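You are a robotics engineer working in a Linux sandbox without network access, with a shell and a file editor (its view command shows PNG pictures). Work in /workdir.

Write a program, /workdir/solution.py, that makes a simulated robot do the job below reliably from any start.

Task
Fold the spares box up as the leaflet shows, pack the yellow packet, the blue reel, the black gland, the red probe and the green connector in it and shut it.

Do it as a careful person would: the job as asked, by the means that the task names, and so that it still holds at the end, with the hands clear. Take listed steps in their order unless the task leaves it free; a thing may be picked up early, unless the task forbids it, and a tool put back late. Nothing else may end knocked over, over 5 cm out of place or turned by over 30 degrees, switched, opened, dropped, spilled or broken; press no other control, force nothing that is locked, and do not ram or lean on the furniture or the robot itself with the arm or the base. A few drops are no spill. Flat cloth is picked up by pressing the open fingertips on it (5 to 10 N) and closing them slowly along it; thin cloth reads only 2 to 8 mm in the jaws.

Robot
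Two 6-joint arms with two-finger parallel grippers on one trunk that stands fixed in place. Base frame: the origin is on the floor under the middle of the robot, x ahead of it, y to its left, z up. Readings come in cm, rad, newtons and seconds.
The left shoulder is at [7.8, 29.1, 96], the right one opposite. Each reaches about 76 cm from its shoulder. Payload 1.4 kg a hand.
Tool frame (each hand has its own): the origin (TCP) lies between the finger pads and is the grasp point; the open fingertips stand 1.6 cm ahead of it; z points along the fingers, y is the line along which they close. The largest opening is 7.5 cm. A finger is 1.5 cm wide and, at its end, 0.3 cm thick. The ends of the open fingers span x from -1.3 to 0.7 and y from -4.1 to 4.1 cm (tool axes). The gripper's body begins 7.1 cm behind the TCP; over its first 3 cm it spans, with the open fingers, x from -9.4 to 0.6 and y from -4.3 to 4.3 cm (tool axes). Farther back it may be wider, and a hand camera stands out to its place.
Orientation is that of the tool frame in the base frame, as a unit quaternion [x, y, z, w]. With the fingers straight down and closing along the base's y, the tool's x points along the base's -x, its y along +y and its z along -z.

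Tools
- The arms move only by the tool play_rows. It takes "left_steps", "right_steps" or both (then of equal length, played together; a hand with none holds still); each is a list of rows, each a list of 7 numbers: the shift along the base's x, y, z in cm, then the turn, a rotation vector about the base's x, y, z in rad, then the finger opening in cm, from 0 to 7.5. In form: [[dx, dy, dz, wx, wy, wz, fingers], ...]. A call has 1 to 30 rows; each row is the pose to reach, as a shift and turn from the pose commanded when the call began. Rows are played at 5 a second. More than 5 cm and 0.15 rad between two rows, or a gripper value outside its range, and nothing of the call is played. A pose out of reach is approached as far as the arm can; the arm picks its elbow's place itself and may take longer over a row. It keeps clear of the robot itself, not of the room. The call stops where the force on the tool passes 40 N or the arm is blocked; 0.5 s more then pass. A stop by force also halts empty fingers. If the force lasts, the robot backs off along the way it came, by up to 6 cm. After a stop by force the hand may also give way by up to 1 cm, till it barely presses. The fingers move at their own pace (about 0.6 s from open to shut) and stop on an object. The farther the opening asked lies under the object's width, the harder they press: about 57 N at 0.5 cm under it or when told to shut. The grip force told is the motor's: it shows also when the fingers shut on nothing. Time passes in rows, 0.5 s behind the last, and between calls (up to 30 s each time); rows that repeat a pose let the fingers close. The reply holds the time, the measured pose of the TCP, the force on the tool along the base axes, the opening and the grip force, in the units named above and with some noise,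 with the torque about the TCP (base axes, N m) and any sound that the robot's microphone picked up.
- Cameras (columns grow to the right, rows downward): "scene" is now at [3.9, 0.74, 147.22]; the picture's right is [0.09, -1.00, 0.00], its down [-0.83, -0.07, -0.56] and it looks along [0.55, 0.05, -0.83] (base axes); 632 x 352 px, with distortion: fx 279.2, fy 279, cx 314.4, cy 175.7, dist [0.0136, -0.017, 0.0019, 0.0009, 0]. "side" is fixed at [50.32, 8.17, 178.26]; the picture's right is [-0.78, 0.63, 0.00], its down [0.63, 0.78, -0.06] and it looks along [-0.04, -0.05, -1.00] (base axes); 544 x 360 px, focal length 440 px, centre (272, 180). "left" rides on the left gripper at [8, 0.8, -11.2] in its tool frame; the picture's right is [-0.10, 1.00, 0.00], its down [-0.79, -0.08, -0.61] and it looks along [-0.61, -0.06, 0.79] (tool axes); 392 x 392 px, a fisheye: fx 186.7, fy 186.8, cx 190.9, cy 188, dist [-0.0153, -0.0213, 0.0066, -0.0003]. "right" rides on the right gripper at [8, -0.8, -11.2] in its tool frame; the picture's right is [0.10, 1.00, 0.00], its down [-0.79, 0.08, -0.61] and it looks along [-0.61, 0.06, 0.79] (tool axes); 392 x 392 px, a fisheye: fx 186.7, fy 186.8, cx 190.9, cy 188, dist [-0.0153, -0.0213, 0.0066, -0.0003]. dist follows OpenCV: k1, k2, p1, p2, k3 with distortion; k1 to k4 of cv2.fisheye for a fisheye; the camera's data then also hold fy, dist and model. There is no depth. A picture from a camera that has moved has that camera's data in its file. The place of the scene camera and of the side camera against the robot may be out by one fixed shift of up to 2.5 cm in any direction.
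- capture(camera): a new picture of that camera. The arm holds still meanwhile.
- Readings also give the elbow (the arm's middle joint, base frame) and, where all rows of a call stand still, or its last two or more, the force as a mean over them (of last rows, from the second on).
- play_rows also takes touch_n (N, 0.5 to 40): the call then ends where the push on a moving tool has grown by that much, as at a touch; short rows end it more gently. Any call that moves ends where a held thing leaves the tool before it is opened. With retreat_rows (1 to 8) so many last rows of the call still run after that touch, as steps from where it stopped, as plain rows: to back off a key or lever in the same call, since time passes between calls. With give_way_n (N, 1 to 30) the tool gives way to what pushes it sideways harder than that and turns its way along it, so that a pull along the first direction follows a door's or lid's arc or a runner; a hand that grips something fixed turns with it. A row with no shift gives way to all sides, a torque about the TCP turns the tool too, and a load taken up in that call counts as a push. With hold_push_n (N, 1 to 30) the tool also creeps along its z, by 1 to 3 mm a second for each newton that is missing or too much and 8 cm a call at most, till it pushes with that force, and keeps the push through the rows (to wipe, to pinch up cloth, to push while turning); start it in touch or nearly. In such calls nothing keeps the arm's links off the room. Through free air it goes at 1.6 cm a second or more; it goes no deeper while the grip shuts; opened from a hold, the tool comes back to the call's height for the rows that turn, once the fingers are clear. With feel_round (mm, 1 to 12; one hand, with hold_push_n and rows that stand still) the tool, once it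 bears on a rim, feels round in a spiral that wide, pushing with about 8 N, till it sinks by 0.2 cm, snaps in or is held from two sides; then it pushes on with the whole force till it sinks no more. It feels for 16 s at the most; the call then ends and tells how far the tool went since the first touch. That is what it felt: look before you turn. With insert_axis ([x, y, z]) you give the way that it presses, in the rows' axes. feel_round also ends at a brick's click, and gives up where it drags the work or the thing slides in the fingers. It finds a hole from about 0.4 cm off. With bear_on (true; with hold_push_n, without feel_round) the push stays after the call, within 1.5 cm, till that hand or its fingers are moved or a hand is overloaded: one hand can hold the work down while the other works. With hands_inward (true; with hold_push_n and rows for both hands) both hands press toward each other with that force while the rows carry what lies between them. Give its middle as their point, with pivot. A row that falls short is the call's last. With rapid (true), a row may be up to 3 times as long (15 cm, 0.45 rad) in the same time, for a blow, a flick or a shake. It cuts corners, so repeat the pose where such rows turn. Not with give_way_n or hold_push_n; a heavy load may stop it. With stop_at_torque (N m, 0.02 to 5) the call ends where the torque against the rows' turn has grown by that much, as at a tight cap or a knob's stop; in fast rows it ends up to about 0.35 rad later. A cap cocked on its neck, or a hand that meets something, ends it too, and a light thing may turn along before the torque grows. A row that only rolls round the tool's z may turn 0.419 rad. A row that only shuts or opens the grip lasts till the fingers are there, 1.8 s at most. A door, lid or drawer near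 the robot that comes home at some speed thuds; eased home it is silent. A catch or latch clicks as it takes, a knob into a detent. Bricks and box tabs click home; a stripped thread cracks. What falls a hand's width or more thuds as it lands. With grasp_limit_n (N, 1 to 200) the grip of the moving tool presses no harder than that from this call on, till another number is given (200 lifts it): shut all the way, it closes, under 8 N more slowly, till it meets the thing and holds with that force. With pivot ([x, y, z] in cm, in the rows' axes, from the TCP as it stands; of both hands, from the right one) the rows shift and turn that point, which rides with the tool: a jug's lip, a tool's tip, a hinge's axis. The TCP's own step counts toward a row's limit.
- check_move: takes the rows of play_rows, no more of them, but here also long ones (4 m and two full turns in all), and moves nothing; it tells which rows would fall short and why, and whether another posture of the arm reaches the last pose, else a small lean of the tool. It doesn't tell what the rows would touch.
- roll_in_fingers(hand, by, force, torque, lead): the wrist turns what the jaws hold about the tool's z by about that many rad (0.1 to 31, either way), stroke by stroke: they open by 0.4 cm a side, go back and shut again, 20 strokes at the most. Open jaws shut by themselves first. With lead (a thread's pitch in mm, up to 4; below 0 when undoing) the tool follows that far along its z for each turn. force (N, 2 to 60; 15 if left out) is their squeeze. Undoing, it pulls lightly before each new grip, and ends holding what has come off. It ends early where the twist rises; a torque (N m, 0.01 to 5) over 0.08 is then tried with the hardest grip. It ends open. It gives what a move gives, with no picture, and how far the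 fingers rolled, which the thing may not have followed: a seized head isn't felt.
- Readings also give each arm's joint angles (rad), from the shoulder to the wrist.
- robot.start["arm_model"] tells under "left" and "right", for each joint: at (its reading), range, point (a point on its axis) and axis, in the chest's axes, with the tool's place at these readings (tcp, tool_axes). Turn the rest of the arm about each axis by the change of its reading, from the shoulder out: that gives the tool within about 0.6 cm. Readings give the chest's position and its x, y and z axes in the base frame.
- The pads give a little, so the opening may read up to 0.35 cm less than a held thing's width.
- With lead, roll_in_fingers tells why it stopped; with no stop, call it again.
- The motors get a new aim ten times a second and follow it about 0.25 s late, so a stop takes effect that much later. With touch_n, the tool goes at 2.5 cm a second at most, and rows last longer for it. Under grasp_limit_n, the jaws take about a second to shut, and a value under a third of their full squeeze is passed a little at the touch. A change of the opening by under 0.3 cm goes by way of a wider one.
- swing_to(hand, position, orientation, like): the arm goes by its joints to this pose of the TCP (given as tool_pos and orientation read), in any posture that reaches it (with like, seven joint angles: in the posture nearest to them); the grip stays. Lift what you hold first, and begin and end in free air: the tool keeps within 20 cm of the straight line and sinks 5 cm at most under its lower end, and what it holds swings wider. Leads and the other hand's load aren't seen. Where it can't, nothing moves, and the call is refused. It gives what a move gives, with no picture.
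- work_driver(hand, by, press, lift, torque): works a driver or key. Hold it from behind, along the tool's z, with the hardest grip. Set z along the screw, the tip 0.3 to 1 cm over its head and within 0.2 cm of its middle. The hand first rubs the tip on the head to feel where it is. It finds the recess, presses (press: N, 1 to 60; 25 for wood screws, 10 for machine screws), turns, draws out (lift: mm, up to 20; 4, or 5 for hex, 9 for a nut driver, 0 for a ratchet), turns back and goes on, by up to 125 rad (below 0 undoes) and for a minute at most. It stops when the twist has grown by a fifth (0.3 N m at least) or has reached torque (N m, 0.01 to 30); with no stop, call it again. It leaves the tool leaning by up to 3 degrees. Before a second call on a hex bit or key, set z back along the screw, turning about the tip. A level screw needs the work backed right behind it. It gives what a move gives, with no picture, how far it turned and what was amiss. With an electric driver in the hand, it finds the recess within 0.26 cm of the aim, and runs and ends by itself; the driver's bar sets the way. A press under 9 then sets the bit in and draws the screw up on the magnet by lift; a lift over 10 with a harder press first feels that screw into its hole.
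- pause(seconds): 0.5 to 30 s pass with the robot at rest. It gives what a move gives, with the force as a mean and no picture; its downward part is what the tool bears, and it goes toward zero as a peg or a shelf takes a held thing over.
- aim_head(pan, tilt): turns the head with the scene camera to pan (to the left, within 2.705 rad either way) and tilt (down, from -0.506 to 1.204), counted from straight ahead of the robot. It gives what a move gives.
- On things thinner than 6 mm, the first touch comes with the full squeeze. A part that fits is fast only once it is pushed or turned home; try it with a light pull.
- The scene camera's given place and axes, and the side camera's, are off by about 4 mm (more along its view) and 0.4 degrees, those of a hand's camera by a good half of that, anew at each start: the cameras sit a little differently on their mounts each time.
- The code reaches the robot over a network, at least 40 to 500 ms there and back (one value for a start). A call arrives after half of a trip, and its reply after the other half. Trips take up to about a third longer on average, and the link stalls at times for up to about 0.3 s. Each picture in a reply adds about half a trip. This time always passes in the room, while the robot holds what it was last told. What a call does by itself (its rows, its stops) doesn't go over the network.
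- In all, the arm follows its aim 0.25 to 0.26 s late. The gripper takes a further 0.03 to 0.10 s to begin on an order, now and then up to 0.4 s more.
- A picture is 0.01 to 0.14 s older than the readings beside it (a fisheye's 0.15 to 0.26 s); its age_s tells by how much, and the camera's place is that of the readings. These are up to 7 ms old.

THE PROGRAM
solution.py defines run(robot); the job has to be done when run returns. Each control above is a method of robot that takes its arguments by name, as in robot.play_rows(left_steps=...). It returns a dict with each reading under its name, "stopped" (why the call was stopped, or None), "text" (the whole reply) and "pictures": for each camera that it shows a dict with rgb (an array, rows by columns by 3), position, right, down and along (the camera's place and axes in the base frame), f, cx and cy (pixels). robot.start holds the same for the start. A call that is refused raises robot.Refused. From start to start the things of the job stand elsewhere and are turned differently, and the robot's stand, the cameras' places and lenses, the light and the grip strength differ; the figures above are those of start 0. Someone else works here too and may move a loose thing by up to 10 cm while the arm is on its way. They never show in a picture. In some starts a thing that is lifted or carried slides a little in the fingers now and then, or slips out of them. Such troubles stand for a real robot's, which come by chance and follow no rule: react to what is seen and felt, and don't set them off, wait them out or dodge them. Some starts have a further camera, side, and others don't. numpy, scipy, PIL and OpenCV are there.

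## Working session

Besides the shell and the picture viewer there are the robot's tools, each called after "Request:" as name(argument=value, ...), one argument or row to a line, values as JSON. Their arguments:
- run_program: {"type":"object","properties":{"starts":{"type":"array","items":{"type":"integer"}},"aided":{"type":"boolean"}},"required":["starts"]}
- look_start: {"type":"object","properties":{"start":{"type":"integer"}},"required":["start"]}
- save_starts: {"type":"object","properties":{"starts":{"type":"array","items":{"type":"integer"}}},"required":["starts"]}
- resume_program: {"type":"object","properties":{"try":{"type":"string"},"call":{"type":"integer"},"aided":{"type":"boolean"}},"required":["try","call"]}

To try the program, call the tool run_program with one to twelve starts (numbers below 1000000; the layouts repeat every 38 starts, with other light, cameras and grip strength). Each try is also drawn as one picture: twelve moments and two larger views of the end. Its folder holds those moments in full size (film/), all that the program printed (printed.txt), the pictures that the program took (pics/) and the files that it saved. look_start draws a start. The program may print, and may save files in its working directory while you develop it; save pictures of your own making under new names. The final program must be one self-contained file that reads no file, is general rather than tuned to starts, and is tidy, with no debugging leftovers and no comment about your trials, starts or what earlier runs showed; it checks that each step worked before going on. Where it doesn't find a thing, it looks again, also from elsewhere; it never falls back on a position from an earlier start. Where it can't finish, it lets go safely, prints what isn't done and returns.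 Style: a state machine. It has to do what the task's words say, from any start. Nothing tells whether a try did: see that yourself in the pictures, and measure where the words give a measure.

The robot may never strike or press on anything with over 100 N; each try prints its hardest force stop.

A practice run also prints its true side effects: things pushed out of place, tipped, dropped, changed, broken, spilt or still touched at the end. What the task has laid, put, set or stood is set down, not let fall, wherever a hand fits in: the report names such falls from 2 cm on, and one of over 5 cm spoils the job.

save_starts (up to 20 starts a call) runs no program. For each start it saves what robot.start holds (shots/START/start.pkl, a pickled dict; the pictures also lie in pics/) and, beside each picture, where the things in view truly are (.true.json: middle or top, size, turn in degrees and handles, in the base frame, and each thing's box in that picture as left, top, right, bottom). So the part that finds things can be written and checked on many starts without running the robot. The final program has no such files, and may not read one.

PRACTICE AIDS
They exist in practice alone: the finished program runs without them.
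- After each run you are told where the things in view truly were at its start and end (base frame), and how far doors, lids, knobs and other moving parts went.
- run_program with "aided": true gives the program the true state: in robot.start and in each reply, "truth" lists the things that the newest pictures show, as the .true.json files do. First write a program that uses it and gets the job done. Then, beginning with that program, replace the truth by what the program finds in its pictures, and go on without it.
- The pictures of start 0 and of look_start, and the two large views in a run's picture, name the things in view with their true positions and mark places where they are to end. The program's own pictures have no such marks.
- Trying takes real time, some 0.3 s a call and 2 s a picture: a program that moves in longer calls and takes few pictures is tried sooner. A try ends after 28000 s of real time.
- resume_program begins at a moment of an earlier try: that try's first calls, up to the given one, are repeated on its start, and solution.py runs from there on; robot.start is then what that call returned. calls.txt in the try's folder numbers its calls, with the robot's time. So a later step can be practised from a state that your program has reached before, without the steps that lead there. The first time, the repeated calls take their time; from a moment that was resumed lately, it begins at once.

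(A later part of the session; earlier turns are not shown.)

Request:
run_program(
  starts=[124,125,131,137,138,139,140,129,132,150],
)

```text
start 124: the program ran to its end; ended at 1805 s after 876 calls; force stops 1, the hardest at 40 N; side effects: none; picture: runs/072_start124/film.png
truly, at the start (base frame, cm): spares box middle [49.7, 1.1, 72.1], turned -155.0 degrees; yellow packet middle [55.4, 31.4, 73.0], turned 113.0 degrees; spares box inside top [49.8, 1.0, 72.3], turned -155.0 degrees; blue reel middle [62.5, 20.9, 72.9], turned 142.0 degrees; black gland middle [42.0, 27.3, 73.1], turned 150.0 degrees; red probe middle [40.1, -31.4, 73.0], turned 120.0 degrees; green connector middle [62.7, -38.2, 73.0], turned 79.0 degrees; spares box right back ear middle [43.3, -12.6, 72.1], turned to 0.0 degrees (shut 90.0, open 0.0); spares box right side middle [39.1, -3.8, 72.1], turned to 0.0 degrees (shut 90.0, open 0.0); spares box right lid wing middle [48.3, -20.8, 72.1], turned to 0.0 degrees (shut 90.0, open 0.0); spares box right front ear middle [35.0, 5.0, 72.1], turned to -0.0 degrees (shut 90.0, open 0.0); spares box back wall middle [53.9, -7.7, 72.1], turned to -0.0 degrees (shut 90.0, open 0.0); spares box lid middle [57.8, -16.0, 72.1], turned to -0.0 degrees (shut 90.0, open 0.0); spares box front wall middle [45.6, 9.9, 72.1], turned to -0.0 degrees (shut 90.0, open 0.0); spares box wall top middle [44.4, 12.6, 72.1], turned to -0.0 degrees (shut 90.0, open 0.0); spares box lid flap middle [61.5, -23.9, 72.1], turned to 0.0 degrees (shut 90.0, open 0.0)
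truly, at the end (base frame, cm): spares box middle [41.5, 0.1, 72.1], turned 177.0 degrees; yellow packet middle [46.3, 2.4, 73.3], turned 176.0 degrees; spares box inside top [41.5, -0.1, 72.3], turned 177.0 degrees; blue reel middle [44.5, -3.1, 73.2], turned 48.0 degrees; black gland middle [38.0, -3.2, 73.4], turned 88.0 degrees; red probe middle [37.9, 3.3, 73.3], turned 87.0 degrees; green connector middle [37.9, 0.3, 73.3], turned -2.0 degrees; spares box wall top middle [41.9, 6.9, 77.3], turned to 80.7 degrees (shut 90.0, open 0.0); spares box right front ear middle [35.7, 7.2, 74.7], turned to 89.6 degrees (shut 90.0, open 0.0); spares box front wall middle [41.9, 7.3, 74.7], turned to 89.5 degrees (shut 90.0, open 0.0); spares box inner wall middle [41.9, 6.5, 74.8], turned to 98.4 degrees (shut 90.0, open 0.0); spares box lid flap middle [41.9, 6.1, 75.0], turned to 86.7 degrees (shut 90.0, open 0.0); spares box left front ear middle [48.1, 6.6, 74.7], turned to 89.6 degrees (shut 90.0, open 0.0); spares box right lid wing middle [33.3, 0.1, 75.3], turned to 102.5 degrees (shut 90.0, open 0.0); spares box right side middle [32.4, 0.6, 74.7], turned to 89.7 degrees (shut 90.0, open 0.0); spares box lid middle [41.5, -0.6, 77.2], turned to 93.0 degrees (shut 90.0, open 0.0)
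truly, parts that move: spares box right back ear turns from 90 (shut) to 0 (open) degrees: 0 at the start, -28.8 to 170.9 on the way, 89.9 at the end; spares box right side turns from 90 (shut) to 0 (open) degrees: 0 at the start, 0 to 148.6 on the way, 89.7 at the end; spares box right lid wing turns from 90 (shut) to 0 (open) degrees: 0 at the start, 0 to 172 on the way, 102.5 at the end; spares box right front ear turns from 90 (shut) to 0 (open) degrees: -0 at the start, -28.4 to 171 on the way, 89.6 at the end; spares box back wall turns from 90 (shut) to 0 (open) degrees: -0 at the start, -1.2 to 90.6 on the way, 87.7 at the end; spares box lid turns from 90 (shut) to 0 (open) degrees: -0 at the start, -3 to 93 on the way, 93 at the end; spares box front wall turns from 90 (shut) to 0 (open) degrees: -0 at the start, -0.2 to 90.8 on the way, 89.5 at the end; spares box wall top turns from 90 (shut) to 0 (open) degrees: -0 at the start, -0.1 to 97.3 on the way, 80.7 at the end

start 125: the program ran to its end; ended at 2056 s after 999 calls; force stops 0; side effects: none; picture: runs/072_start125/film.png
truly, at the start (base frame, cm): spares box middle [47.8, 9.5, 72.1], turned -145.0 degrees; yellow packet middle [65.7, 25.7, 73.0], turned -156.0 degrees; spares box inside top [47.9, 9.4, 72.3], turned -145.0 degrees; blue reel middle [56.4, 36.4, 72.9], turned 160.0 degrees; black gland middle [64.4, 39.1, 73.1], turned 117.0 degrees; red probe middle [43.7, -29.1, 73.0], turned 112.0 degrees; green connector middle [64.4, -27.8, 73.0], turned -144.0 degrees; spares box right back ear middle [43.8, -5.2, 72.1], turned to 0.0 degrees (shut 90.0, open 0.0); spares box right side middle [38.2, 2.7, 72.1], turned to 0.0 degrees (shut 90.0, open 0.0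); spares box right lid wing middle [50.2, -12.3, 72.1], turned to 0.0 degrees (shut 90.0, open 0.0); spares box right front ear middle [32.6, 10.7, 72.1], turned to -0.0 degrees (shut 90.0, open 0.0); spares box back wall middle [53.4, 1.6, 72.1], turned to -0.0 degrees (shut 90.0, open 0.0); spares box lid middle [58.7, -6.0, 72.1], turned to -0.0 degrees (shut 90.0, open 0.0); spares box front wall middle [42.2, 17.4, 72.1], turned to -0.0 degrees (shut 90.0, open 0.0); spares box wall top middle [40.5, 19.8, 72.1], turned to -0.0 degrees (shut 90.0, open 0.0); spares box inner wall middle [38.9, 22.1, 72.1], turned to -0.0 degrees (shut 90.0, open 0.0)
truly, at the end (base frame, cm): spares box middle [41.6, 0.2, 72.1], turned -179.0 degrees; yellow packet middle [45.2, 2.9, 73.3], turned 180.0 degrees; spares box inside top [41.6, 0.0, 72.3], turned -179.0 degrees; blue reel middle [44.4, -2.6, 73.2], turned 72.0 degrees; black gland middle [38.1, -3.5, 73.4], turned 94.0 degrees; red probe middle [38.4, 3.1, 73.3], turned 90.0 degrees; green connector middle [38.1, -0.2, 73.3], turned 180.0 degrees; spares box wall top middle [41.5, 7.0, 77.3], turned to 80.4 degrees (shut 90.0, open 0.0); spares box right front ear middle [35.2, 6.9, 74.7], turned to 89.6 degrees (shut 90.0, open 0.0); spares box front wall middle [41.5, 7.4, 74.7], turned to 89.5 degrees (shut 90.0, open 0.0); spares box inner wall middle [41.5, 6.7, 74.9], turned to 98.7 degrees (shut 90.0, open 0.0); spares box lid flap middle [41.5, 6.2, 75.0], turned to 87.1 degrees (shut 90.0, open 0.0); spares box left front ear middle [47.7, 7.1, 74.7], turned to 89.6 degrees (shut 90.0, open 0.0); surge arrester socket middle [42.0, -48.5, 74.3], turned -83.0 degrees; spares box lid middle [41.6, -0.5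, 77.2], turned to 92.7 degrees (shut 90.0, open 0.0); spares box right lid wing middle [33.3, -0.3, 75.3], turned to 102.3 degrees (shut 90.0, open 0.0)
truly, parts that move: spares box right back ear turns from 90 (shut) to 0 (open) degrees: 0 at the start, -30 to 172 on the way, 90.5 at the end; spares box right side turns from 90 (shut) to 0 (open) degrees: 0 at the start, 0 to 148.9 on the way, 89 at the end; spares box right lid wing turns from 90 (shut) to 0 (open) degrees: 0 at the start, 0 to 172 on the way, 102.3 at the end; spares box right front ear turns from 90 (shut) to 0 (open) degrees: -0 at the start, -29.6 to 171.7 on the way, 89.6 at the end; spares box back wall turns from 90 (shut) to 0 (open) degrees: -0 at the start, -0.8 to 90.6 on the way, 87.7 at the end; spares box lid turns from 90 (shut) to 0 (open) degrees: -0 at the start, -0.2 to 92.7 on the way, 92.7 at the end; spares box front wall turns from 90 (shut) to 0 (open) degrees: -0 at the start, -0.2 to 90.9 on the way, 89.5 at the end; spares box wall top turns from 90 (shut) to 0 (open) degrees: -0 at the start, -0.1 to 94.4 on the way, 80.4 at the end

start 131: the program ran to its end; ended at 1596 s after 783 calls; force stops 1, the hardest at 40 N; side effects: none; picture: runs/072_start131/film.png
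truly, at the start (base frame, cm): spares box middle [43.7, -1.8, 72.1], turned 158.0 degrees; yellow packet middle [53.5, 30.9, 73.0], turned -80.0 degrees; spares box inside top [43.6, -2.0, 72.3], turned 158.0 degrees; blue reel middle [57.1, 18.4, 72.9], turned 142.0 degrees; black gland middle [36.9, 21.3, 73.1], turned -148.0 degrees; red probe middle [49.5, -34.9, 73.0], turned -29.0 degrees; green connector middle [56.8, -33.1, 73.0], turned 98.0 degrees; spares box right lid wing middle [26.7, -15.8, 72.1], turned to 0.0 degrees (shut 90.0, open 0.0); spares box lid middle [36.7, -19.4, 72.1], turned to -0.0 degrees (shut 90.0, open 0.0); spares box right back ear middle [29.2, -6.5, 72.1], turned to 0.0 degrees (shut 90.0, open 0.0); spares box back wall middle [40.1, -10.9, 72.1], turned to -0.0 degrees (shut 90.0, open 0.0); spares box lid flap middle [33.5, -27.6, 72.1], turned to 0.0 degrees (shut 90.0, open 0.0); spares box right side middle [32.8, 2.5, 72.1], turned to 0.0 degrees (shut 90.0, open 0.0); spares box left lid wing middle [46.5, -23.6, 72.1], turned to 0.0 degrees (shut 90.0, open 0.0); spares box left back ear middle [51.0, -15.1, 72.1], turned to 0.0 degrees (shut 90.0, open 0.0); spares box left side middle [54.6, -6.1, 72.1], turned to 0.0 degrees (shut 90.0, open 0.0)
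truly, at the end (base frame, cm): spares box middle [39.5, 1.5, 72.1], turned -178.0 degrees; yellow packet middle [43.4, 4.5, 73.3], turned 1.0 degrees; spares box inside top [39.5, 1.3, 72.3], turned -178.0 degrees; blue reel middle [42.9, -1.5, 73.2], turned 53.0 degrees; black gland middle [36.0, -2.0, 73.4], turned -88.0 degrees; green connector middle [36.2, 1.7, 73.3], turned -179.0 degrees; spares box wall top middle [39.3, 8.3, 77.3], turned to 82.7 degrees (shut 90.0, open 0.0); spares box right front ear middle [33.1, 8.1, 74.7], turned to 89.6 degrees (shut 90.0, open 0.0); spares box front wall middle [39.3, 8.6, 74.7], turned to 89.5 degrees (shut 90.0, open 0.0); spares box inner wall middle [39.3, 7.9, 74.8], turned to 96.4 degrees (shut 90.0, open 0.0); spares box lid flap middle [39.3, 7.5, 75.2], turned to 87.4 degrees (shut 90.0, open 0.0); spares box left front ear middle [45.5, 8.5, 74.7], turned to 89.6 degrees (shut 90.0, open 0.0); spares box lid middle [39.5, 0.8, 77.3], turned to 92.3 degrees (shut 90.0, open 0.0); spares box right lid wing middle [31.2, 0.8, 75.4], turned to 102.4 degrees (shut 90.0, open 0.0); spares box right side middle [30.3, 1.2, 74.7], turned to 89.8 degrees (shut 90.0, open 0.0); spares box right back ear middle [33.4, -5.5, 74.7], turned to 90.0 degrees (shut 90.0, open 0.0)
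truly, parts that move: spares box right lid wing turns from 90 (shut) to 0 (open) degrees: 0 at the start, 0 to 172 on the way, 102.4 at the end; spares box lid turns from 90 (shut) to 0 (open) degrees: -0 at the start, -0.3 to 92.3 on the way, 92.3 at the end; spares box right back ear turns from 90 (shut) to 0 (open) degrees: 0 at the start, -33 to 167.5 on the way, 90 at the end; spares box back wall turns from 90 (shut) to 0 (open) degrees: -0 at the start, -0.3 to 90.6 on the way, 87.6 at the end; spares box lid flap turns from 90 (shut) to 0 (open) degrees: 0 at the start, 0 to 129.8 on the way, 87.4 at the end; spares box right side turns from 90 (shut) to 0 (open) degrees: 0 at the start, 0 to 149.7 on the way, 89.8 at the end; spares box left lid wing turns from 90 (shut) to 0 (open) degrees: 0 at the start, 0 to 172 on the way, 102.8 at the end; spares box left back ear turns from 90 (shut) to 0 (open) degrees: 0 at the start, -23.4 to 171.8 on the way, 91.2 at the end

start 137: the program ran to its end; ended at 1728 s after 853 calls; force stops 0; side effects: none; picture: runs/072_start137/film.png
truly, at the start (base frame, cm): spares box middle [44.6, 3.8, 72.1], turned -150.0 degrees; yellow packet middle [37.3, 29.8, 73.0], turned 163.0 degrees; spares box inside top [44.7, 3.7, 72.3], turned -150.0 degrees; blue reel middle [60.5, 33.5, 72.9], turned -14.0 degrees; black gland middle [37.2, 38.4, 73.1], turned 0.0 degrees; red probe middle [51.2, -29.2, 73.0], turned 73.0 degrees; green connector middle [63.4, -34.9, 73.0], turned -104.0 degrees; spares box right back ear middle [39.2, -10.4, 72.1], turned to 0.0 degrees (shut 90.0, open 0.0); spares box right side middle [34.4, -2.0, 72.1], turned to 0.0 degrees (shut 90.0, open 0.0);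 spares box inner wall middle [37.0, 17.3, 72.1], turned to -0.0 degrees (shut 90.0, open 0.0); spares box wall top middle [38.4, 14.8, 72.1], turned to -0.0 degrees (shut 90.0, open 0.0); spares box front wall middle [39.8, 12.3, 72.1], turned to -0.0 degrees (shut 90.0, open 0.0); spares box left front ear middle [50.0, 18.1, 72.1], turned to -0.0 degrees (shut 90.0, open 0.0); spares box right front ear middle [29.6, 6.5, 72.1], turned to -0.0 degrees (shut 90.0, open 0.0); spares box right lid wing middle [44.8, -18.2, 72.1], turned to 0.0 degrees (shut 90.0, open 0.0); spares box back wall middle [49.4, -4.7, 72.1], turned to -0.0 degrees (shut 90.0, open 0.0)
truly, at the end (base frame, cm): spares box middle [39.5, 2.0, 72.1], turned 179.0 degrees; yellow packet middle [43.5, 4.6, 73.3], turned -179.0 degrees; spares box inside top [39.5, 1.9, 72.3], turned 179.0 degrees; black gland middle [35.9, -1.4, 73.4], turned -92.0 degrees; red probe middle [35.9, 5.3, 73.3], turned 89.0 degrees; green connector middle [35.5, 2.0, 73.3], turned 179.0 degrees; spares box wall top middle [39.6, 8.9, 77.3], turned to 81.6 degrees (shut 90.0, open 0.0); spares box right front ear middle [33.4, 8.9, 74.7], turned to 89.6 degrees (shut 90.0, open 0.0); spares box front wall middle [39.6, 9.2, 74.7], turned to 89.5 degrees (shut 90.0, open 0.0); spares box inner wall middle [39.6, 8.5, 74.8], turned to 97.5 degrees (shut 90.0, open 0.0); spares box lid flap middle [39.6, 8.1, 74.5], turned to 84.7 degrees (shut 90.0, open 0.0); spares box left front ear middle [45.8, 8.8, 74.7], turned to 89.6 degrees (shut 90.0, open 0.0); spares box lid middle [39.5, 1.3, 76.9], turned to 95.1 degrees (shut 90.0, open 0.0); spares box right side middle [30.4, 2.1, 74.7], turned to 90.0 degrees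 (shut 90.0, open 0.0); spares box right back ear middle [33.1, -4.7, 74.7], turned to 89.5 degrees (shut 90.0, open 0.0); spares box back wall middle [39.4, -5.2, 74.7], turned to 87.8 degrees (shut 90.0, open 0.0)
truly, parts that move: spares box right back ear turns from 90 (shut) to 0 (open) degrees: 0 at the start, -33.7 to 172 on the way, 89.5 at the end; spares box right side turns from 90 (shut) to 0 (open) degrees: 0 at the start, 0 to 149.8 on the way, 90 at the end; spares box inner wall turns from 90 (shut) to 0 (open) degrees: -0 at the start, -1 to 113.4 on the way, 97.5 at the end; spares box wall top turns from 90 (shut) to 0 (open) degrees: -0 at the start, -0.1 to 98.3 on the way, 81.6 at the end; spares box front wall turns from 90 (shut) to 0 (open) degrees: -0 at the start, -0.1 to 90.6 on the way, 89.5 at the end; spares box left front ear turns from 90 (shut) to 0 (open) degrees: -0 at the start, -23.2 to 172 on the way, 89.6 at the end; spares box right front ear turns from 90 (shut) to 0 (open) degrees: -0 at the start, -33.2 to 172 on the way, 89.6 at the end; spares box right lid wing turns from 90 (shut) to 0 (open) degrees: 0 at the start, 0 to 172 on the way, 102.2 at the end

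start 138: the program ran to its end; ended at 1506 s after 778 calls; force stops 2, the hardest at 40 N; side effects: none; picture: runs/072_start138/film.png
truly, at the start (base frame, cm): spares box middle [44.0, -2.8, 72.1], turned 176.0 degrees; yellow packet middle [46.5, 20.7, 73.0], turned -57.0 degrees; spares box inside top [44.0, -2.9, 72.3], turned 176.0 degrees; blue reel middle [34.3, 24.7, 72.9], turned -100.0 degrees; black gland middle [32.9, 15.9, 73.1], turned 14.0 degrees; red probe middle [26.0, -43.6, 73.0], turned -118.0 degrees; green connector middle [50.0, -40.3, 73.0], turned 62.0 degrees; spares box right lid wing middle [32.0, -21.1, 72.1], turned to 0.0 degrees (shut 90.0, open 0.0); spares box lid middle [42.6, -21.6, 72.1], turned to -0.0 degrees (shut 90.0, open 0.0); spares box right back ear middle [31.6, -11.5, 72.1], turned to 0.0 degrees (shut 90.0, open 0.0); spares box lid flap middle [41.9, -30.3, 72.1], turned to 0.0 degrees (shut 90.0, open 0.0); spares box back wall middle [43.3, -12.4, 72.1], turned to -0.0 degrees (shut 90.0, open 0.0); spares box right front ear middle [33.1, 7.9, 72.1], turned to -0.0 degrees (shut 90.0, open 0.0); spares box right side middle [32.3, -1.9, 72.1], turned to 0.0 degrees (shut 90.0, open 0.0); spares box left lid wing middle [53.2, -22.7, 72.1], turned to 0.0 degrees (shut 90.0, open 0.0); spares box left back ear middle [55.0, -13.3, 72.1], turned to 0.0 degrees (shut 90.0, open 0.0)
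truly, at the end (base frame, cm): spares box middle [39.4, 1.5, 72.1], turned -180.0 degrees; yellow packet middle [43.6, 4.0, 73.3], turned 0.0 degrees; spares box inside top [39.4, 1.3, 72.3], turned -180.0 degrees; blue reel middle [42.4, -2.0, 73.2], turned 171.0 degrees; black gland middle [35.7, -1.8, 73.4], turned 90.0 degrees; red probe middle [36.3, 4.7, 73.3], turned -88.0 degrees; green connector middle [35.9, 1.6, 73.3], turned 1.0 degrees; spares box wall top middle [39.4, 8.4, 77.3], turned to 81.7 degrees (shut 90.0, open 0.0); spares box right front ear middle [33.2, 8.3, 74.7], turned to 89.6 degrees (shut 90.0, open 0.0); spares box front wall middle [39.4, 8.7, 74.7], turned to 89.5 degrees (shut 90.0, open 0.0); spares box inner wall middle [39.4, 8.0, 74.8], turned to 97.4 degrees (shut 90.0, open 0.0); spares box lid flap middle [39.4, 7.5, 75.1], turned to 87.1 degrees (shut 90.0, open 0.0); spares box left front ear middle [45.6, 8.4, 74.7], turned to 89.6 degrees (shut 90.0, open 0.0); spares box lid middle [39.4, 0.8, 77.2], turned to 92.6 degrees (shut 90.0, open 0.0); spares box right lid wing middle [31.1, 1.1, 75.3], turned to 102.4 degrees (shut 90.0, open 0.0); spares box right side middle [30.3, 1.5, 74.7], turned to 90.3 degrees (shut 90.0, open 0.0)
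truly, parts that move: spares box right lid wing turns from 90 (shut) to 0 (open) degrees: 0 at the start, 0 to 172 on the way, 102.4 at the end; spares box lid turns from 90 (shut) to 0 (open) degrees: -0 at the start, -0.3 to 92.6 on the way, 92.6 at the end; spares box right back ear turns from 90 (shut) to 0 (open) degrees: 0 at the start, -33 to 171.1 on the way, 89.6 at the end; spares box lid flap turns from 90 (shut) to 0 (open) degrees: 0 at the start, 0 to 123.4 on the way, 87.1 at the end; spares box back wall turns from 90 (shut) to 0 (open) degrees: -0 at the start, -0.2 to 90.5 on the way, 87.6 at the end; spares box right front ear turns from 90 (shut) to 0 (open) degrees: -0 at the start, -32.5 to 172 on the way, 89.6 at the end; spares box right side turns from 90 (shut) to 0 (open) degrees: 0 at the start, 0 to 149.7 on the way, 90.3 at the end; spares box left lid wing turns from 90 (shut) to 0 (open) degrees: 0 at the start, 0 to 172 on the way, 102.8 at the end

start 139: the program ran to its end; ended at 1592 s after 700 calls; force stops 0; side effects: none; picture: runs/072_start139/film.png
truly, at the start (base frame, cm): spares box middle [38.1, 1.7, 72.1], turned 155.0 degrees; yellow packet middle [32.9, 26.7, 73.0], turned 179.0 degrees; spares box inside top [38.1, 1.6, 72.3], turned 155.0 degrees; blue reel middle [49.8, 30.9, 72.9], turned 122.0 degrees; black gland middle [57.7, -6.3, 73.1], turned 160.0 degrees; red probe middle [51.0, -37.4, 73.0], turned -7.0 degrees; green connector middle [39.3, -29.5, 73.0], turned 51.0 degrees; spares box right front ear middle [31.6, 15.5, 72.1], turned to -0.0 degrees (shut 90.0, open 0.0); spares box lid middle [30.2, -15.5, 72.1], turned to 0.0 degrees (shut 90.0, open 0.0); spares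 box right side middle [27.5, 6.6, 72.1], turned to 0.0 degrees (shut 90.0, open 0.0); spares box lid flap middle [26.6, -23.4, 72.1], turned to 0.0 degrees (shut 90.0, open 0.0); spares box right lid wing middle [20.5, -11.3, 72.1], turned to 0.0 degrees (shut 90.0, open 0.0); spares box front wall middle [42.2, 10.6, 72.1], turned to -0.0 degrees (shut 90.0, open 0.0); spares box wall top middle [43.4, 13.2, 72.1], turned to -0.0 degrees (shut 90.0, open 0.0); spares box back wall middle [34.1, -7.1, 72.1], turned to -0.0 degrees (shut 90.0, open 0.0); spares box left lid wing middle [39.8, -20.2, 72.1], turned to 0.0 degrees (shut 90.0, open 0.0)
truly, at the end (base frame, cm): spares box middle [40.4, 1.7, 72.1], turned -180.0 degrees; yellow packet middle [44.3, 4.4, 73.3], turned -179.0 degrees; spares box inside top [40.4, 1.5, 72.3], turned -180.0 degrees; blue reel middle [43.5, -1.7, 73.2], turned 29.0 degrees; black gland middle [36.7, -1.6, 73.4], turned 92.0 degrees; red probe middle [37.5, 4.9, 73.3], turned -88.0 degrees; green connector middle [36.6, 1.8, 73.3], turned 0.0 degrees; spares box wall top middle [40.3, 8.6, 77.3], turned to 81.6 degrees (shut 90.0, open 0.0); spares box right front ear middle [34.1, 8.5, 74.7], turned to 89.6 degrees (shut 90.0, open 0.0); spares box front wall middle [40.3, 8.9, 74.7], turned to 89.5 degrees (shut 90.0, open 0.0); spares box inner wall middle [40.3, 8.2, 74.8], turned to 97.5 degrees (shut 90.0, open 0.0); spares box lid flap middle [40.3, 7.7, 75.1], turned to 87.2 degrees (shut 90.0, open 0.0); spares box left front ear middle [46.5, 8.6, 74.7], turned to 89.6 degrees (shut 90.0, open 0.0); spares box lid middle [40.4, 1.0, 77.2], turned to 92.6 degrees (shut 90.0, open 0.0); spares box right lid wing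 middle [32.1, 1.2, 75.3], turned to 102.6 degrees (shut 90.0, open 0.0); spares box right side middle [31.2, 1.6, 74.7], turned to 90.4 degrees (shut 90.0, open 0.0)
truly, parts that move: spares box right front ear turns from 90 (shut) to 0 (open) degrees: -0 at the start, -33.7 to 171.8 on the way, 89.6 at the end; spares box lid turns from 90 (shut) to 0 (open) degrees: 0 at the start, -0.2 to 92.6 on the way, 92.6 at the end; spares box right side turns from 90 (shut) to 0 (open) degrees: 0 at the start, 0 to 149.9 on the way, 90.4 at the end; spares box lid flap turns from 90 (shut) to 0 (open) degrees: 0 at the start, 0 to 126.9 on the way, 87.2 at the end; spares box right lid wing turns from 90 (shut) to 0 (open) degrees: 0 at the start, 0 to 172 on the way, 102.6 at the end; spares box front wall turns from 90 (shut) to 0 (open) degrees: -0 at the start, -0.1 to 90.7 on the way, 89.5 at the end; spares box wall top turns from 90 (shut) to 0 (open) degrees: -0 at the start, -0.2 to 98.3 on the way, 81.6 at the end; spares box back wall turns from 90 (shut) to 0 (open) degrees: -0 at the start, -0.4 to 90.6 on the way, 87.6 at the end

start 140: the program ran to its end; ended at 2014 s after 1027 calls; force stops 0; side effects: none; picture: runs/072_start140/film.png
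truly, at the start (base frame, cm): spares box middle [35.8, 6.0, 72.1], turned 176.0 degrees; yellow packet middle [42.2, 29.3, 73.0], turned 75.0 degrees; spares box inside top [35.8, 5.9, 72.3], turned 176.0 degrees; blue reel middle [52.6, 25.9, 72.9], turned -140.0 degrees; black gland middle [36.5, 40.8, 73.1], turned 116.0 degrees; red probe middle [49.6, -24.9, 73.0], turned 46.0 degrees; green connector middle [36.6, -39.8, 73.0], turned 40.0 degrees; spares box right front ear middle [24.8, 16.5, 72.1], turned to -0.0 degrees (shut 90.0, open 0.0); spares box front wall middle [36.5, 15.7, 72.1], turned to -0.0 degrees (shut 90.0, open 0.0); spares box wall top middle [36.7, 18.6, 72.1], turned to -0.0 degrees (shut 90.0, open 0.0); spares box inner wall middle [36.9, 21.5, 72.1], turned to -0.0 degrees (shut 90.0, open 0.0); spares box right back ear middle [23.5, -2.8, 72.1], turned to 0.0 degrees (shut 90.0, open 0.0); spares box right lid wing middle [23.9, -12.4, 72.1], turned to 0.0 degrees (shut 90.0, open 0.0); spares box right side middle [24.1, 6.8, 72.1], turned to 0.0 degrees (shut 90.0, open 0.0); spares box back wall middle [35.2, -3.7, 72.1], turned to -0.0 degrees (shut 90.0, open 0.0); spares box lid middle [34.6, -12.9, 72.1], turned to -0.0 degrees (shut 90.0, open 0.0)
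truly, at the end (base frame, cm): spares box middle [42.5, 29.6, 72.1], turned 173.0 degrees; yellow packet middle [46.2, 30.1, 73.3], turned -7.0 degrees; spares box inside top [42.5, 29.4, 72.3], turned 173.0 degrees; blue reel middle [44.9, 25.1, 73.2], turned 128.0 degrees; black gland middle [38.6, 24.7, 73.4], turned 83.0 degrees; red probe middle [38.9, 29.4, 73.3], turned 92.0 degrees; green connector middle [38.6, 26.8, 73.3], turned -4.0 degrees; spares box right front ear middle [37.1, 37.1, 74.8], turned to 89.6 degrees (shut 90.0, open 0.0); spares box right lid wing middle [32.0, 19.4, 83.1], turned to 75.9 degrees (shut 90.0, open 0.0); surge arrester socket middle [32.0, -53.5, 74.3], turned -83.0 degrees; spares box right side middle [33.4, 30.7, 74.7], turned to 89.0 degrees (shut 90.0, open 0.0); spares box wall top middle [43.4, 36.4, 77.3], turned to 86.4 degrees (shut 90.0, open 0.0); spares box lid flap middle [40.8, 15.6, 89.9], turned to 63.7 degrees (shut 90.0, open 0.0); spares box front wall middle [43.4, 36.7, 74.7], turned to 89.4 degrees (shut 90.0, open 0.0); spares box inner wall middle [43.3, 36.0, 74.8], turned to 92.8 degrees (shut 90.0, open 0.0); black plug-in fuse middle [30.0, -61.0, 73.1], turned -86.0 degrees
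truly, parts that move: spares box right front ear turns from 90 (shut) to 0 (open) degrees: -0 at the start, -32.4 to 172 on the way, 89.6 at the end; spares box front wall turns from 90 (shut) to 0 (open) degrees: -0 at the start, -0.2 to 90.6 on the way, 89.4 at the end; spares box wall top turns from 90 (shut) to 0 (open) degrees: -0 at the start, -0.1 to 98.1 on the way, 86.4 at the end; spares box inner wall turns from 90 (shut) to 0 (open) degrees: -0 at the start, -1.3 to 114.4 on the way, 92.8 at the end; spares box right back ear turns from 90 (shut) to 0 (open) degrees: 0 at the start, -32.9 to 172 on the way, 89.9 at the end; spares box right lid wing turns from 90 (shut) to 0 (open) degrees: 0 at the start, 0 to 137.7 on the way, 75.9 at the end; spares box right side turns from 90 (shut) to 0 (open) degrees: 0 at the start, 0 to 149.6 on the way, 89 at the end; spares box back wall turns from 90 (shut) to 0 (open) degrees: -0 at the start, -0.4 to 90.7 on the way, 48.7 at the end
Stopped because shutting the lid failed. Not done: shutting the box.

start 129: the program ran to its end; ended at 1992 s after 1029 calls; force stops 0; side effects: none; picture: runs/072_start129/film.png
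truly, at the start (base frame, cm): spares box middle [46.5, -10.3, 72.1], turned -29.0 degrees; yellow packet middle [43.2, 19.6, 73.0], turned -161.0 degrees; spares box inside top [46.6, -10.1, 72.3], turned -29.0 degrees; blue reel middle [34.8, 20.6, 72.9], turned -84.0 degrees; black gland middle [47.7, 27.8, 73.1], turned -148.0 degrees; red probe middle [44.7, -52.2, 73.0], turned -106.0 degrees; green connector middle [51.1, -33.5, 73.0], turned 73.0 degrees; spares box inner wall middle [39.0, -23.8, 72.1], turned to -0.0 degrees (shut 90.0, open 0.0); spares box wall top middle [40.4, -21.3, 72.1], turned to -0.0 degrees (shut 90.0, open 0.0); spares box front wall middle [41.8, -18.8, 72.1], turned to -0.0 degrees (shut 90.0, open 0.0); spares box left front ear middle [31.6, -13.1, 72.1], turned to -0.0 degrees (shut 90.0, open 0.0); spares box right front ear middle [52.0, -24.5, 72.1], turned to -0.0 degrees (shut 90.0, open 0.0); spares box left back ear middle [41.0, 3.9, 72.1], turned to 0.0 degrees (shut 90.0, open 0.0); spares box left side middle [36.3, -4.6, 72.1], turned to 0.0 degrees (shut 90.0, open 0.0); spares box left lid wing middle [46.6, 11.7, 72.1], turned to 0.0 degrees (shut 90.0, open 0.0); spares box right side middle [56.8, -16.0, 72.1], turned to 0.0 degrees (shut 90.0, open 0.0)
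truly, at the end (base frame, cm): spares box middle [46.4, -42.6, 72.1], turned 17.0 degrees; yellow packet middle [50.6, -42.5, 73.3], turned -163.0 degrees; spares box inside top [46.3, -42.4, 72.3], turned 17.0 degrees; blue reel middle [48.2, -37.7, 73.2], turned -161.0 degrees; black gland middle [42.0, -38.2, 73.4], turned 114.0 degrees; red probe middle [43.9, -45.2, 73.3], turned -82.0 degrees; green connector middle [42.2, -40.8, 73.3], turned 16.0 degrees; spares box left lid wing middle [34.3, -34.0, 83.0], turned to 77.9 degrees (shut 90.0, open 0.0); spares box lid flap middle [42.2, -28.7, 89.7], turned to 63.7 degrees (shut 90.0, open 0.0); spares box lid middle [42.5, -29.9, 82.0], turned to 20.3 degrees (shut 90.0, open 0.0); spares box left side middle [37.6, -45.2, 74.7], turned to 89.3 degrees (shut 90.0, open 0.0); spares box left back ear middle [38.3, -37.9, 74.7], turned to 89.9 degrees (shut 90.0, open 0.0); spares box left front ear middle [42.4, -50.9, 74.7], turned to 89.6 degrees (shut 90.0, open 0.0); spares box wall top middle [48.3, -49.1, 77.3], turned to 86.9 degrees (shut 90.0, open 0.0); spares box right lid wing middle [50.9, -29.0, 83.0], turned to 102.5 degrees (shut 90.0, open 0.0); spares box back wall middle [43.8, -34.0, 74.0], turned to 46.6 degrees (shut 90.0, open 0.0)
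truly, parts that move: spares box inner wall turns from 90 (shut) to 0 (open) degrees: -0 at the start, -1.2 to 111.9 on the way, 92.3 at the end; spares box wall top turns from 90 (shut) to 0 (open) degrees: -0 at the start, -0.1 to 98.2 on the way, 86.9 at the end; spares box front wall turns from 90 (shut) to 0 (open) degrees: -0 at the start, -0.2 to 90.7 on the way, 89.4 at the end; spares box left front ear turns from 90 (shut) to 0 (open) degrees: -0 at the start, -29.8 to 171.1 on the way, 89.6 at the end; spares box right front ear turns from 90 (shut) to 0 (open) degrees: -0 at the start, -19.6 to 171.6 on the way, 89.6 at the end; spares box left back ear turns from 90 (shut) to 0 (open) degrees: 0 at the start, -30.3 to 171.1 on the way, 89.9 at the end; spares box left side turns from 90 (shut) to 0 (open) degrees: 0 at the start, 0 to 148.9 on the way, 89.3 at the end; spares box left lid wing turns from 90 (shut) to 0 (open) degrees: 0 at the start, 0 to 138.6 on the way, 77.9 at the end
Stopped because shutting the lid failed. Not done: shutting the box.

start 132: the program ran to its end; ended at 2017 s after 924 calls; force stops 0; side effects: none; picture: runs/072_start132/film.png
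truly, at the start (base frame, cm): spares box middle [42.1, 3.6, 72.1], turned 147.0 degrees; yellow packet middle [22.3, 13.9, 73.0], turned -88.0 degrees; spares box inside top [42.0, 3.5, 72.3], turned 147.0 degrees; blue reel middle [26.4, 22.2, 72.9], turned -131.0 degrees; black gland middle [53.2, 27.9, 73.1], turned 130.0 degrees; red probe middle [30.4, -46.3, 73.0], turned -101.0 degrees; green connector middle [61.9, -23.5, 73.0], turned -169.0 degrees; spares box right side middle [32.3, 10.1, 72.1], turned to 0.0 degrees (shut 90.0, open 0.0); spares box left lid wing middle [40.4, -18.3, 72.1], turned to 0.0 degrees (shut 90.0, open 0.0); spares box lid middle [31.7, -12.2, 72.1], turned to -0.0 degrees (shut 90.0, open 0.0); spares box right front ear middle [37.7, 18.2, 72.1], turned to -0.0 degrees (shut 90.0, open 0.0); spares box lid flap middle [26.9, -19.5, 72.1], turned to 0.0 degrees (shut 90.0, open 0.0); spares box right back ear middle [27.0, 2.0, 72.1], turned to 0.0 degrees (shut 90.0, open 0.0); spares box left back ear middle [46.6, -10.9, 72.1], turned to 0.0 degrees (shut 90.0, open 0.0); spares box back wall middle [36.8, -4.5, 72.1], turned to -0.0 degrees (shut 90.0, open 0.0); spares box front wall middle [47.5, 11.8, 72.1], turned to -0.0 degrees (shut 90.0, open 0.0)
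truly, at the end (base frame, cm): spares box middle [39.8, -0.1, 72.1], turned -178.0 degrees; yellow packet middle [44.0, 2.7, 73.3], turned 1.0 degrees; spares box inside top [39.8, -0.3, 72.3], turned -178.0 degrees; blue reel middle [43.1, -2.9, 73.2], turned 63.0 degrees; red probe middle [36.9, 3.1, 73.3], turned -88.0 degrees; spares box wall top middle [39.5, 6.7, 77.3], turned to 87.5 degrees (shut 90.0, open 0.0); spares box right front ear middle [33.3, 6.5, 74.7], turned to 89.6 degrees (shut 90.0, open 0.0); spares box front wall middle [39.5, 7.1, 74.7], turned to 89.4 degrees (shut 90.0, open 0.0); spares box inner wall middle [39.6, 6.3, 74.8], turned to 91.7 degrees (shut 90.0, open 0.0); spares box lid flap middle [39.6, 5.9, 75.1], turned to 87.2 degrees (shut 90.0, open 0.0); spares box left front ear middle [45.8, 6.9, 74.7], turned to 89.6 degrees (shut 90.0, open 0.0); spares box lid middle [39.8, -0.8, 77.2], turned to 92.6 degrees (shut 90.0, open 0.0); spares box right lid wing middle [31.5, -0.8, 75.3], turned to 102.5 degrees (shut 90.0, open 0.0); spares box right back ear middle [33.7, -7.1, 74.7], turned to 92.2 degrees (shut 90.0, open 0.0); spares box right side middle [30.6, -0.4, 74.7], turned to 89.7 degrees (shut 90.0, open 0.0); spares box back wall middle [40.0, -7.4, 74.7], turned to 87.8 degrees (shut 90.0, open 0.0)
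truly, parts that move: spares box right side turns from 90 (shut) to 0 (open) degrees: 0 at the start, 0 to 148.9 on the way, 89.7 at the end; spares box left lid wing turns from 90 (shut) to 0 (open) degrees: 0 at the start, 0 to 172 on the way, 102.8 at the end; spares box lid turns from 90 (shut) to 0 (open) degrees: -0 at the start, -0.2 to 92.6 on the way, 92.6 at the end; spares box right front ear turns from 90 (shut) to 0 (open) degrees: -0 at the start, -29.6 to 172 on the way, 89.6 at the end; spares box lid flap turns from 90 (shut) to 0 (open) degrees: 0 at the start, 0 to 126.4 on the way, 87.2 at the end; spares box right back ear turns from 90 (shut) to 0 (open) degrees: 0 at the start, -30 to 172 on the way, 92.2 at the end; spares box left back ear turns from 90 (shut) to 0 (open) degrees: 0 at the start, -16.9 to 172 on the way, 93.4 at the end; spares box back wall turns from 90 (shut) to 0 (open) degrees: -0 at the start, -0.8 to 90.6 on the way, 87.8 at the end

start 150: the program ran to its end; ended at 1993 s after 951 calls; force stops 0; side effects: none; picture: runs/072_start150/film.png
truly, at the start (base frame, cm): spares box middle [50.0, -20.2, 72.1], turned -28.0 degrees; yellow packet middle [63.5, 19.6, 73.0], turned -40.0 degrees; spares box inside top [50.1, -20.1, 72.3], turned -28.0 degrees; blue reel middle [41.7, 5.9, 72.9], turned 10.0 degrees; black gland middle [40.6, 19.8, 73.1], turned 13.0 degrees; red probe middle [43.4, -52.9, 73.0], turned -30.0 degrees; green connector middle [33.3, -40.9, 73.0], turned -69.0 degrees; spares box left front ear middle [35.1, -23.4, 72.1], turned to -0.0 degrees (shut 90.0, open 0.0); spares box wall top middle [44.1, -31.4, 72.1], turned to -0.0 degrees (shut 90.0, open 0.0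); spares box inner wall middle [42.8, -33.9, 72.1], turned to -0.0 degrees (shut 90.0, open 0.0); spares box front wall middle [45.5, -28.8, 72.1], turned to -0.0 degrees (shut 90.0, open 0.0); spares box left side middle [39.6, -14.8, 72.1], turned to 0.0 degrees (shut 90.0, open 0.0); spares box left back ear middle [44.1, -6.2, 72.1], turned to 0.0 degrees (shut 90.0, open 0.0); spares box right front ear middle [55.8, -34.3, 72.1], turned to -0.0 degrees (shut 90.0, open 0.0); spares box back wall middle [54.5, -11.6, 72.1], turned to -0.0 degrees (shut 90.0, open 0.0); spares box right side middle [60.4, -25.6, 72.1], turned to 0.0 degrees (shut 90.0, open 0.0)
truly, at the end (base frame, cm): spares box middle [39.9, -7.1, 72.1], turned 1.0 degrees; yellow packet middle [43.7, -9.7, 73.3], turned -179.0 degrees; spares box inside top [39.9, -6.9, 72.3], turned 1.0 degrees; blue reel middle [43.0, -3.6, 73.2], turned 55.0 degrees; black gland middle [36.3, -3.7, 73.4], turned 92.0 degrees; green connector middle [36.0, -7.2, 73.3], turned 2.0 degrees; spares box wall top middle [40.1, -14.0, 77.3], turned to 81.3 degrees (shut 90.0, open 0.0); spares box left front ear middle [33.9, -14.1, 74.7], turned to 89.6 degrees (shut 90.0, open 0.0); spares box front wall middle [40.1, -14.3, 74.7], turned to 89.5 degrees (shut 90.0, open 0.0); spares box inner wall middle [40.1, -13.6, 74.8], turned to 97.8 degrees (shut 90.0, open 0.0); spares box lid flap middle [40.1, -13.1, 75.0], turned to 86.7 degrees (shut 90.0, open 0.0); spares box right front ear middle [46.3, -13.8, 74.7], turned to 89.6 degrees (shut 90.0, open 0.0); spares box lid middle [39.9, -6.4, 77.2], turned to 93.1 degrees (shut 90.0, open 0.0); spares box left lid wing middle [31.3, -6.9, 75.2], turned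 to 90.9 degrees (shut 90.0, open 0.0); spares box left side middle [30.8, -7.3, 74.7], turned to 90.3 degrees (shut 90.0, open 0.0); spares box back wall middle [39.8, 0.2, 74.7], turned to 87.6 degrees (shut 90.0, open 0.0)
truly, parts that move: spares box left front ear turns from 90 (shut) to 0 (open) degrees: -0 at the start, -34.7 to 172 on the way, 89.6 at the end; spares box wall top turns from 90 (shut) to 0 (open) degrees: -0 at the start, -0.1 to 98 on the way, 81.3 at the end; spares box inner wall turns from 90 (shut) to 0 (open) degrees: -0 at the start, -1.4 to 113.3 on the way, 97.8 at the end; spares box front wall turns from 90 (shut) to 0 (open) degrees: -0 at the start, -0.3 to 90.6 on the way, 89.5 at the end; spares box left side turns from 90 (shut) to 0 (open) degrees: 0 at the start, 0 to 150.2 on the way, 90.3 at the end; spares box left back ear turns from 90 (shut) to 0 (open) degrees: 0 at the start, -35.1 to 172 on the way, 90.1 at the end; spares box right front ear turns from 90 (shut) to 0 (open) degrees: -0 at the start, -20.3 to 170.9 on the way, 89.6 at the end; spares box back wall turns from 90 (shut) to 0 (open) degrees: -0 at the start, -0.2 to 90.6 on the way, 87.6 at the end
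```

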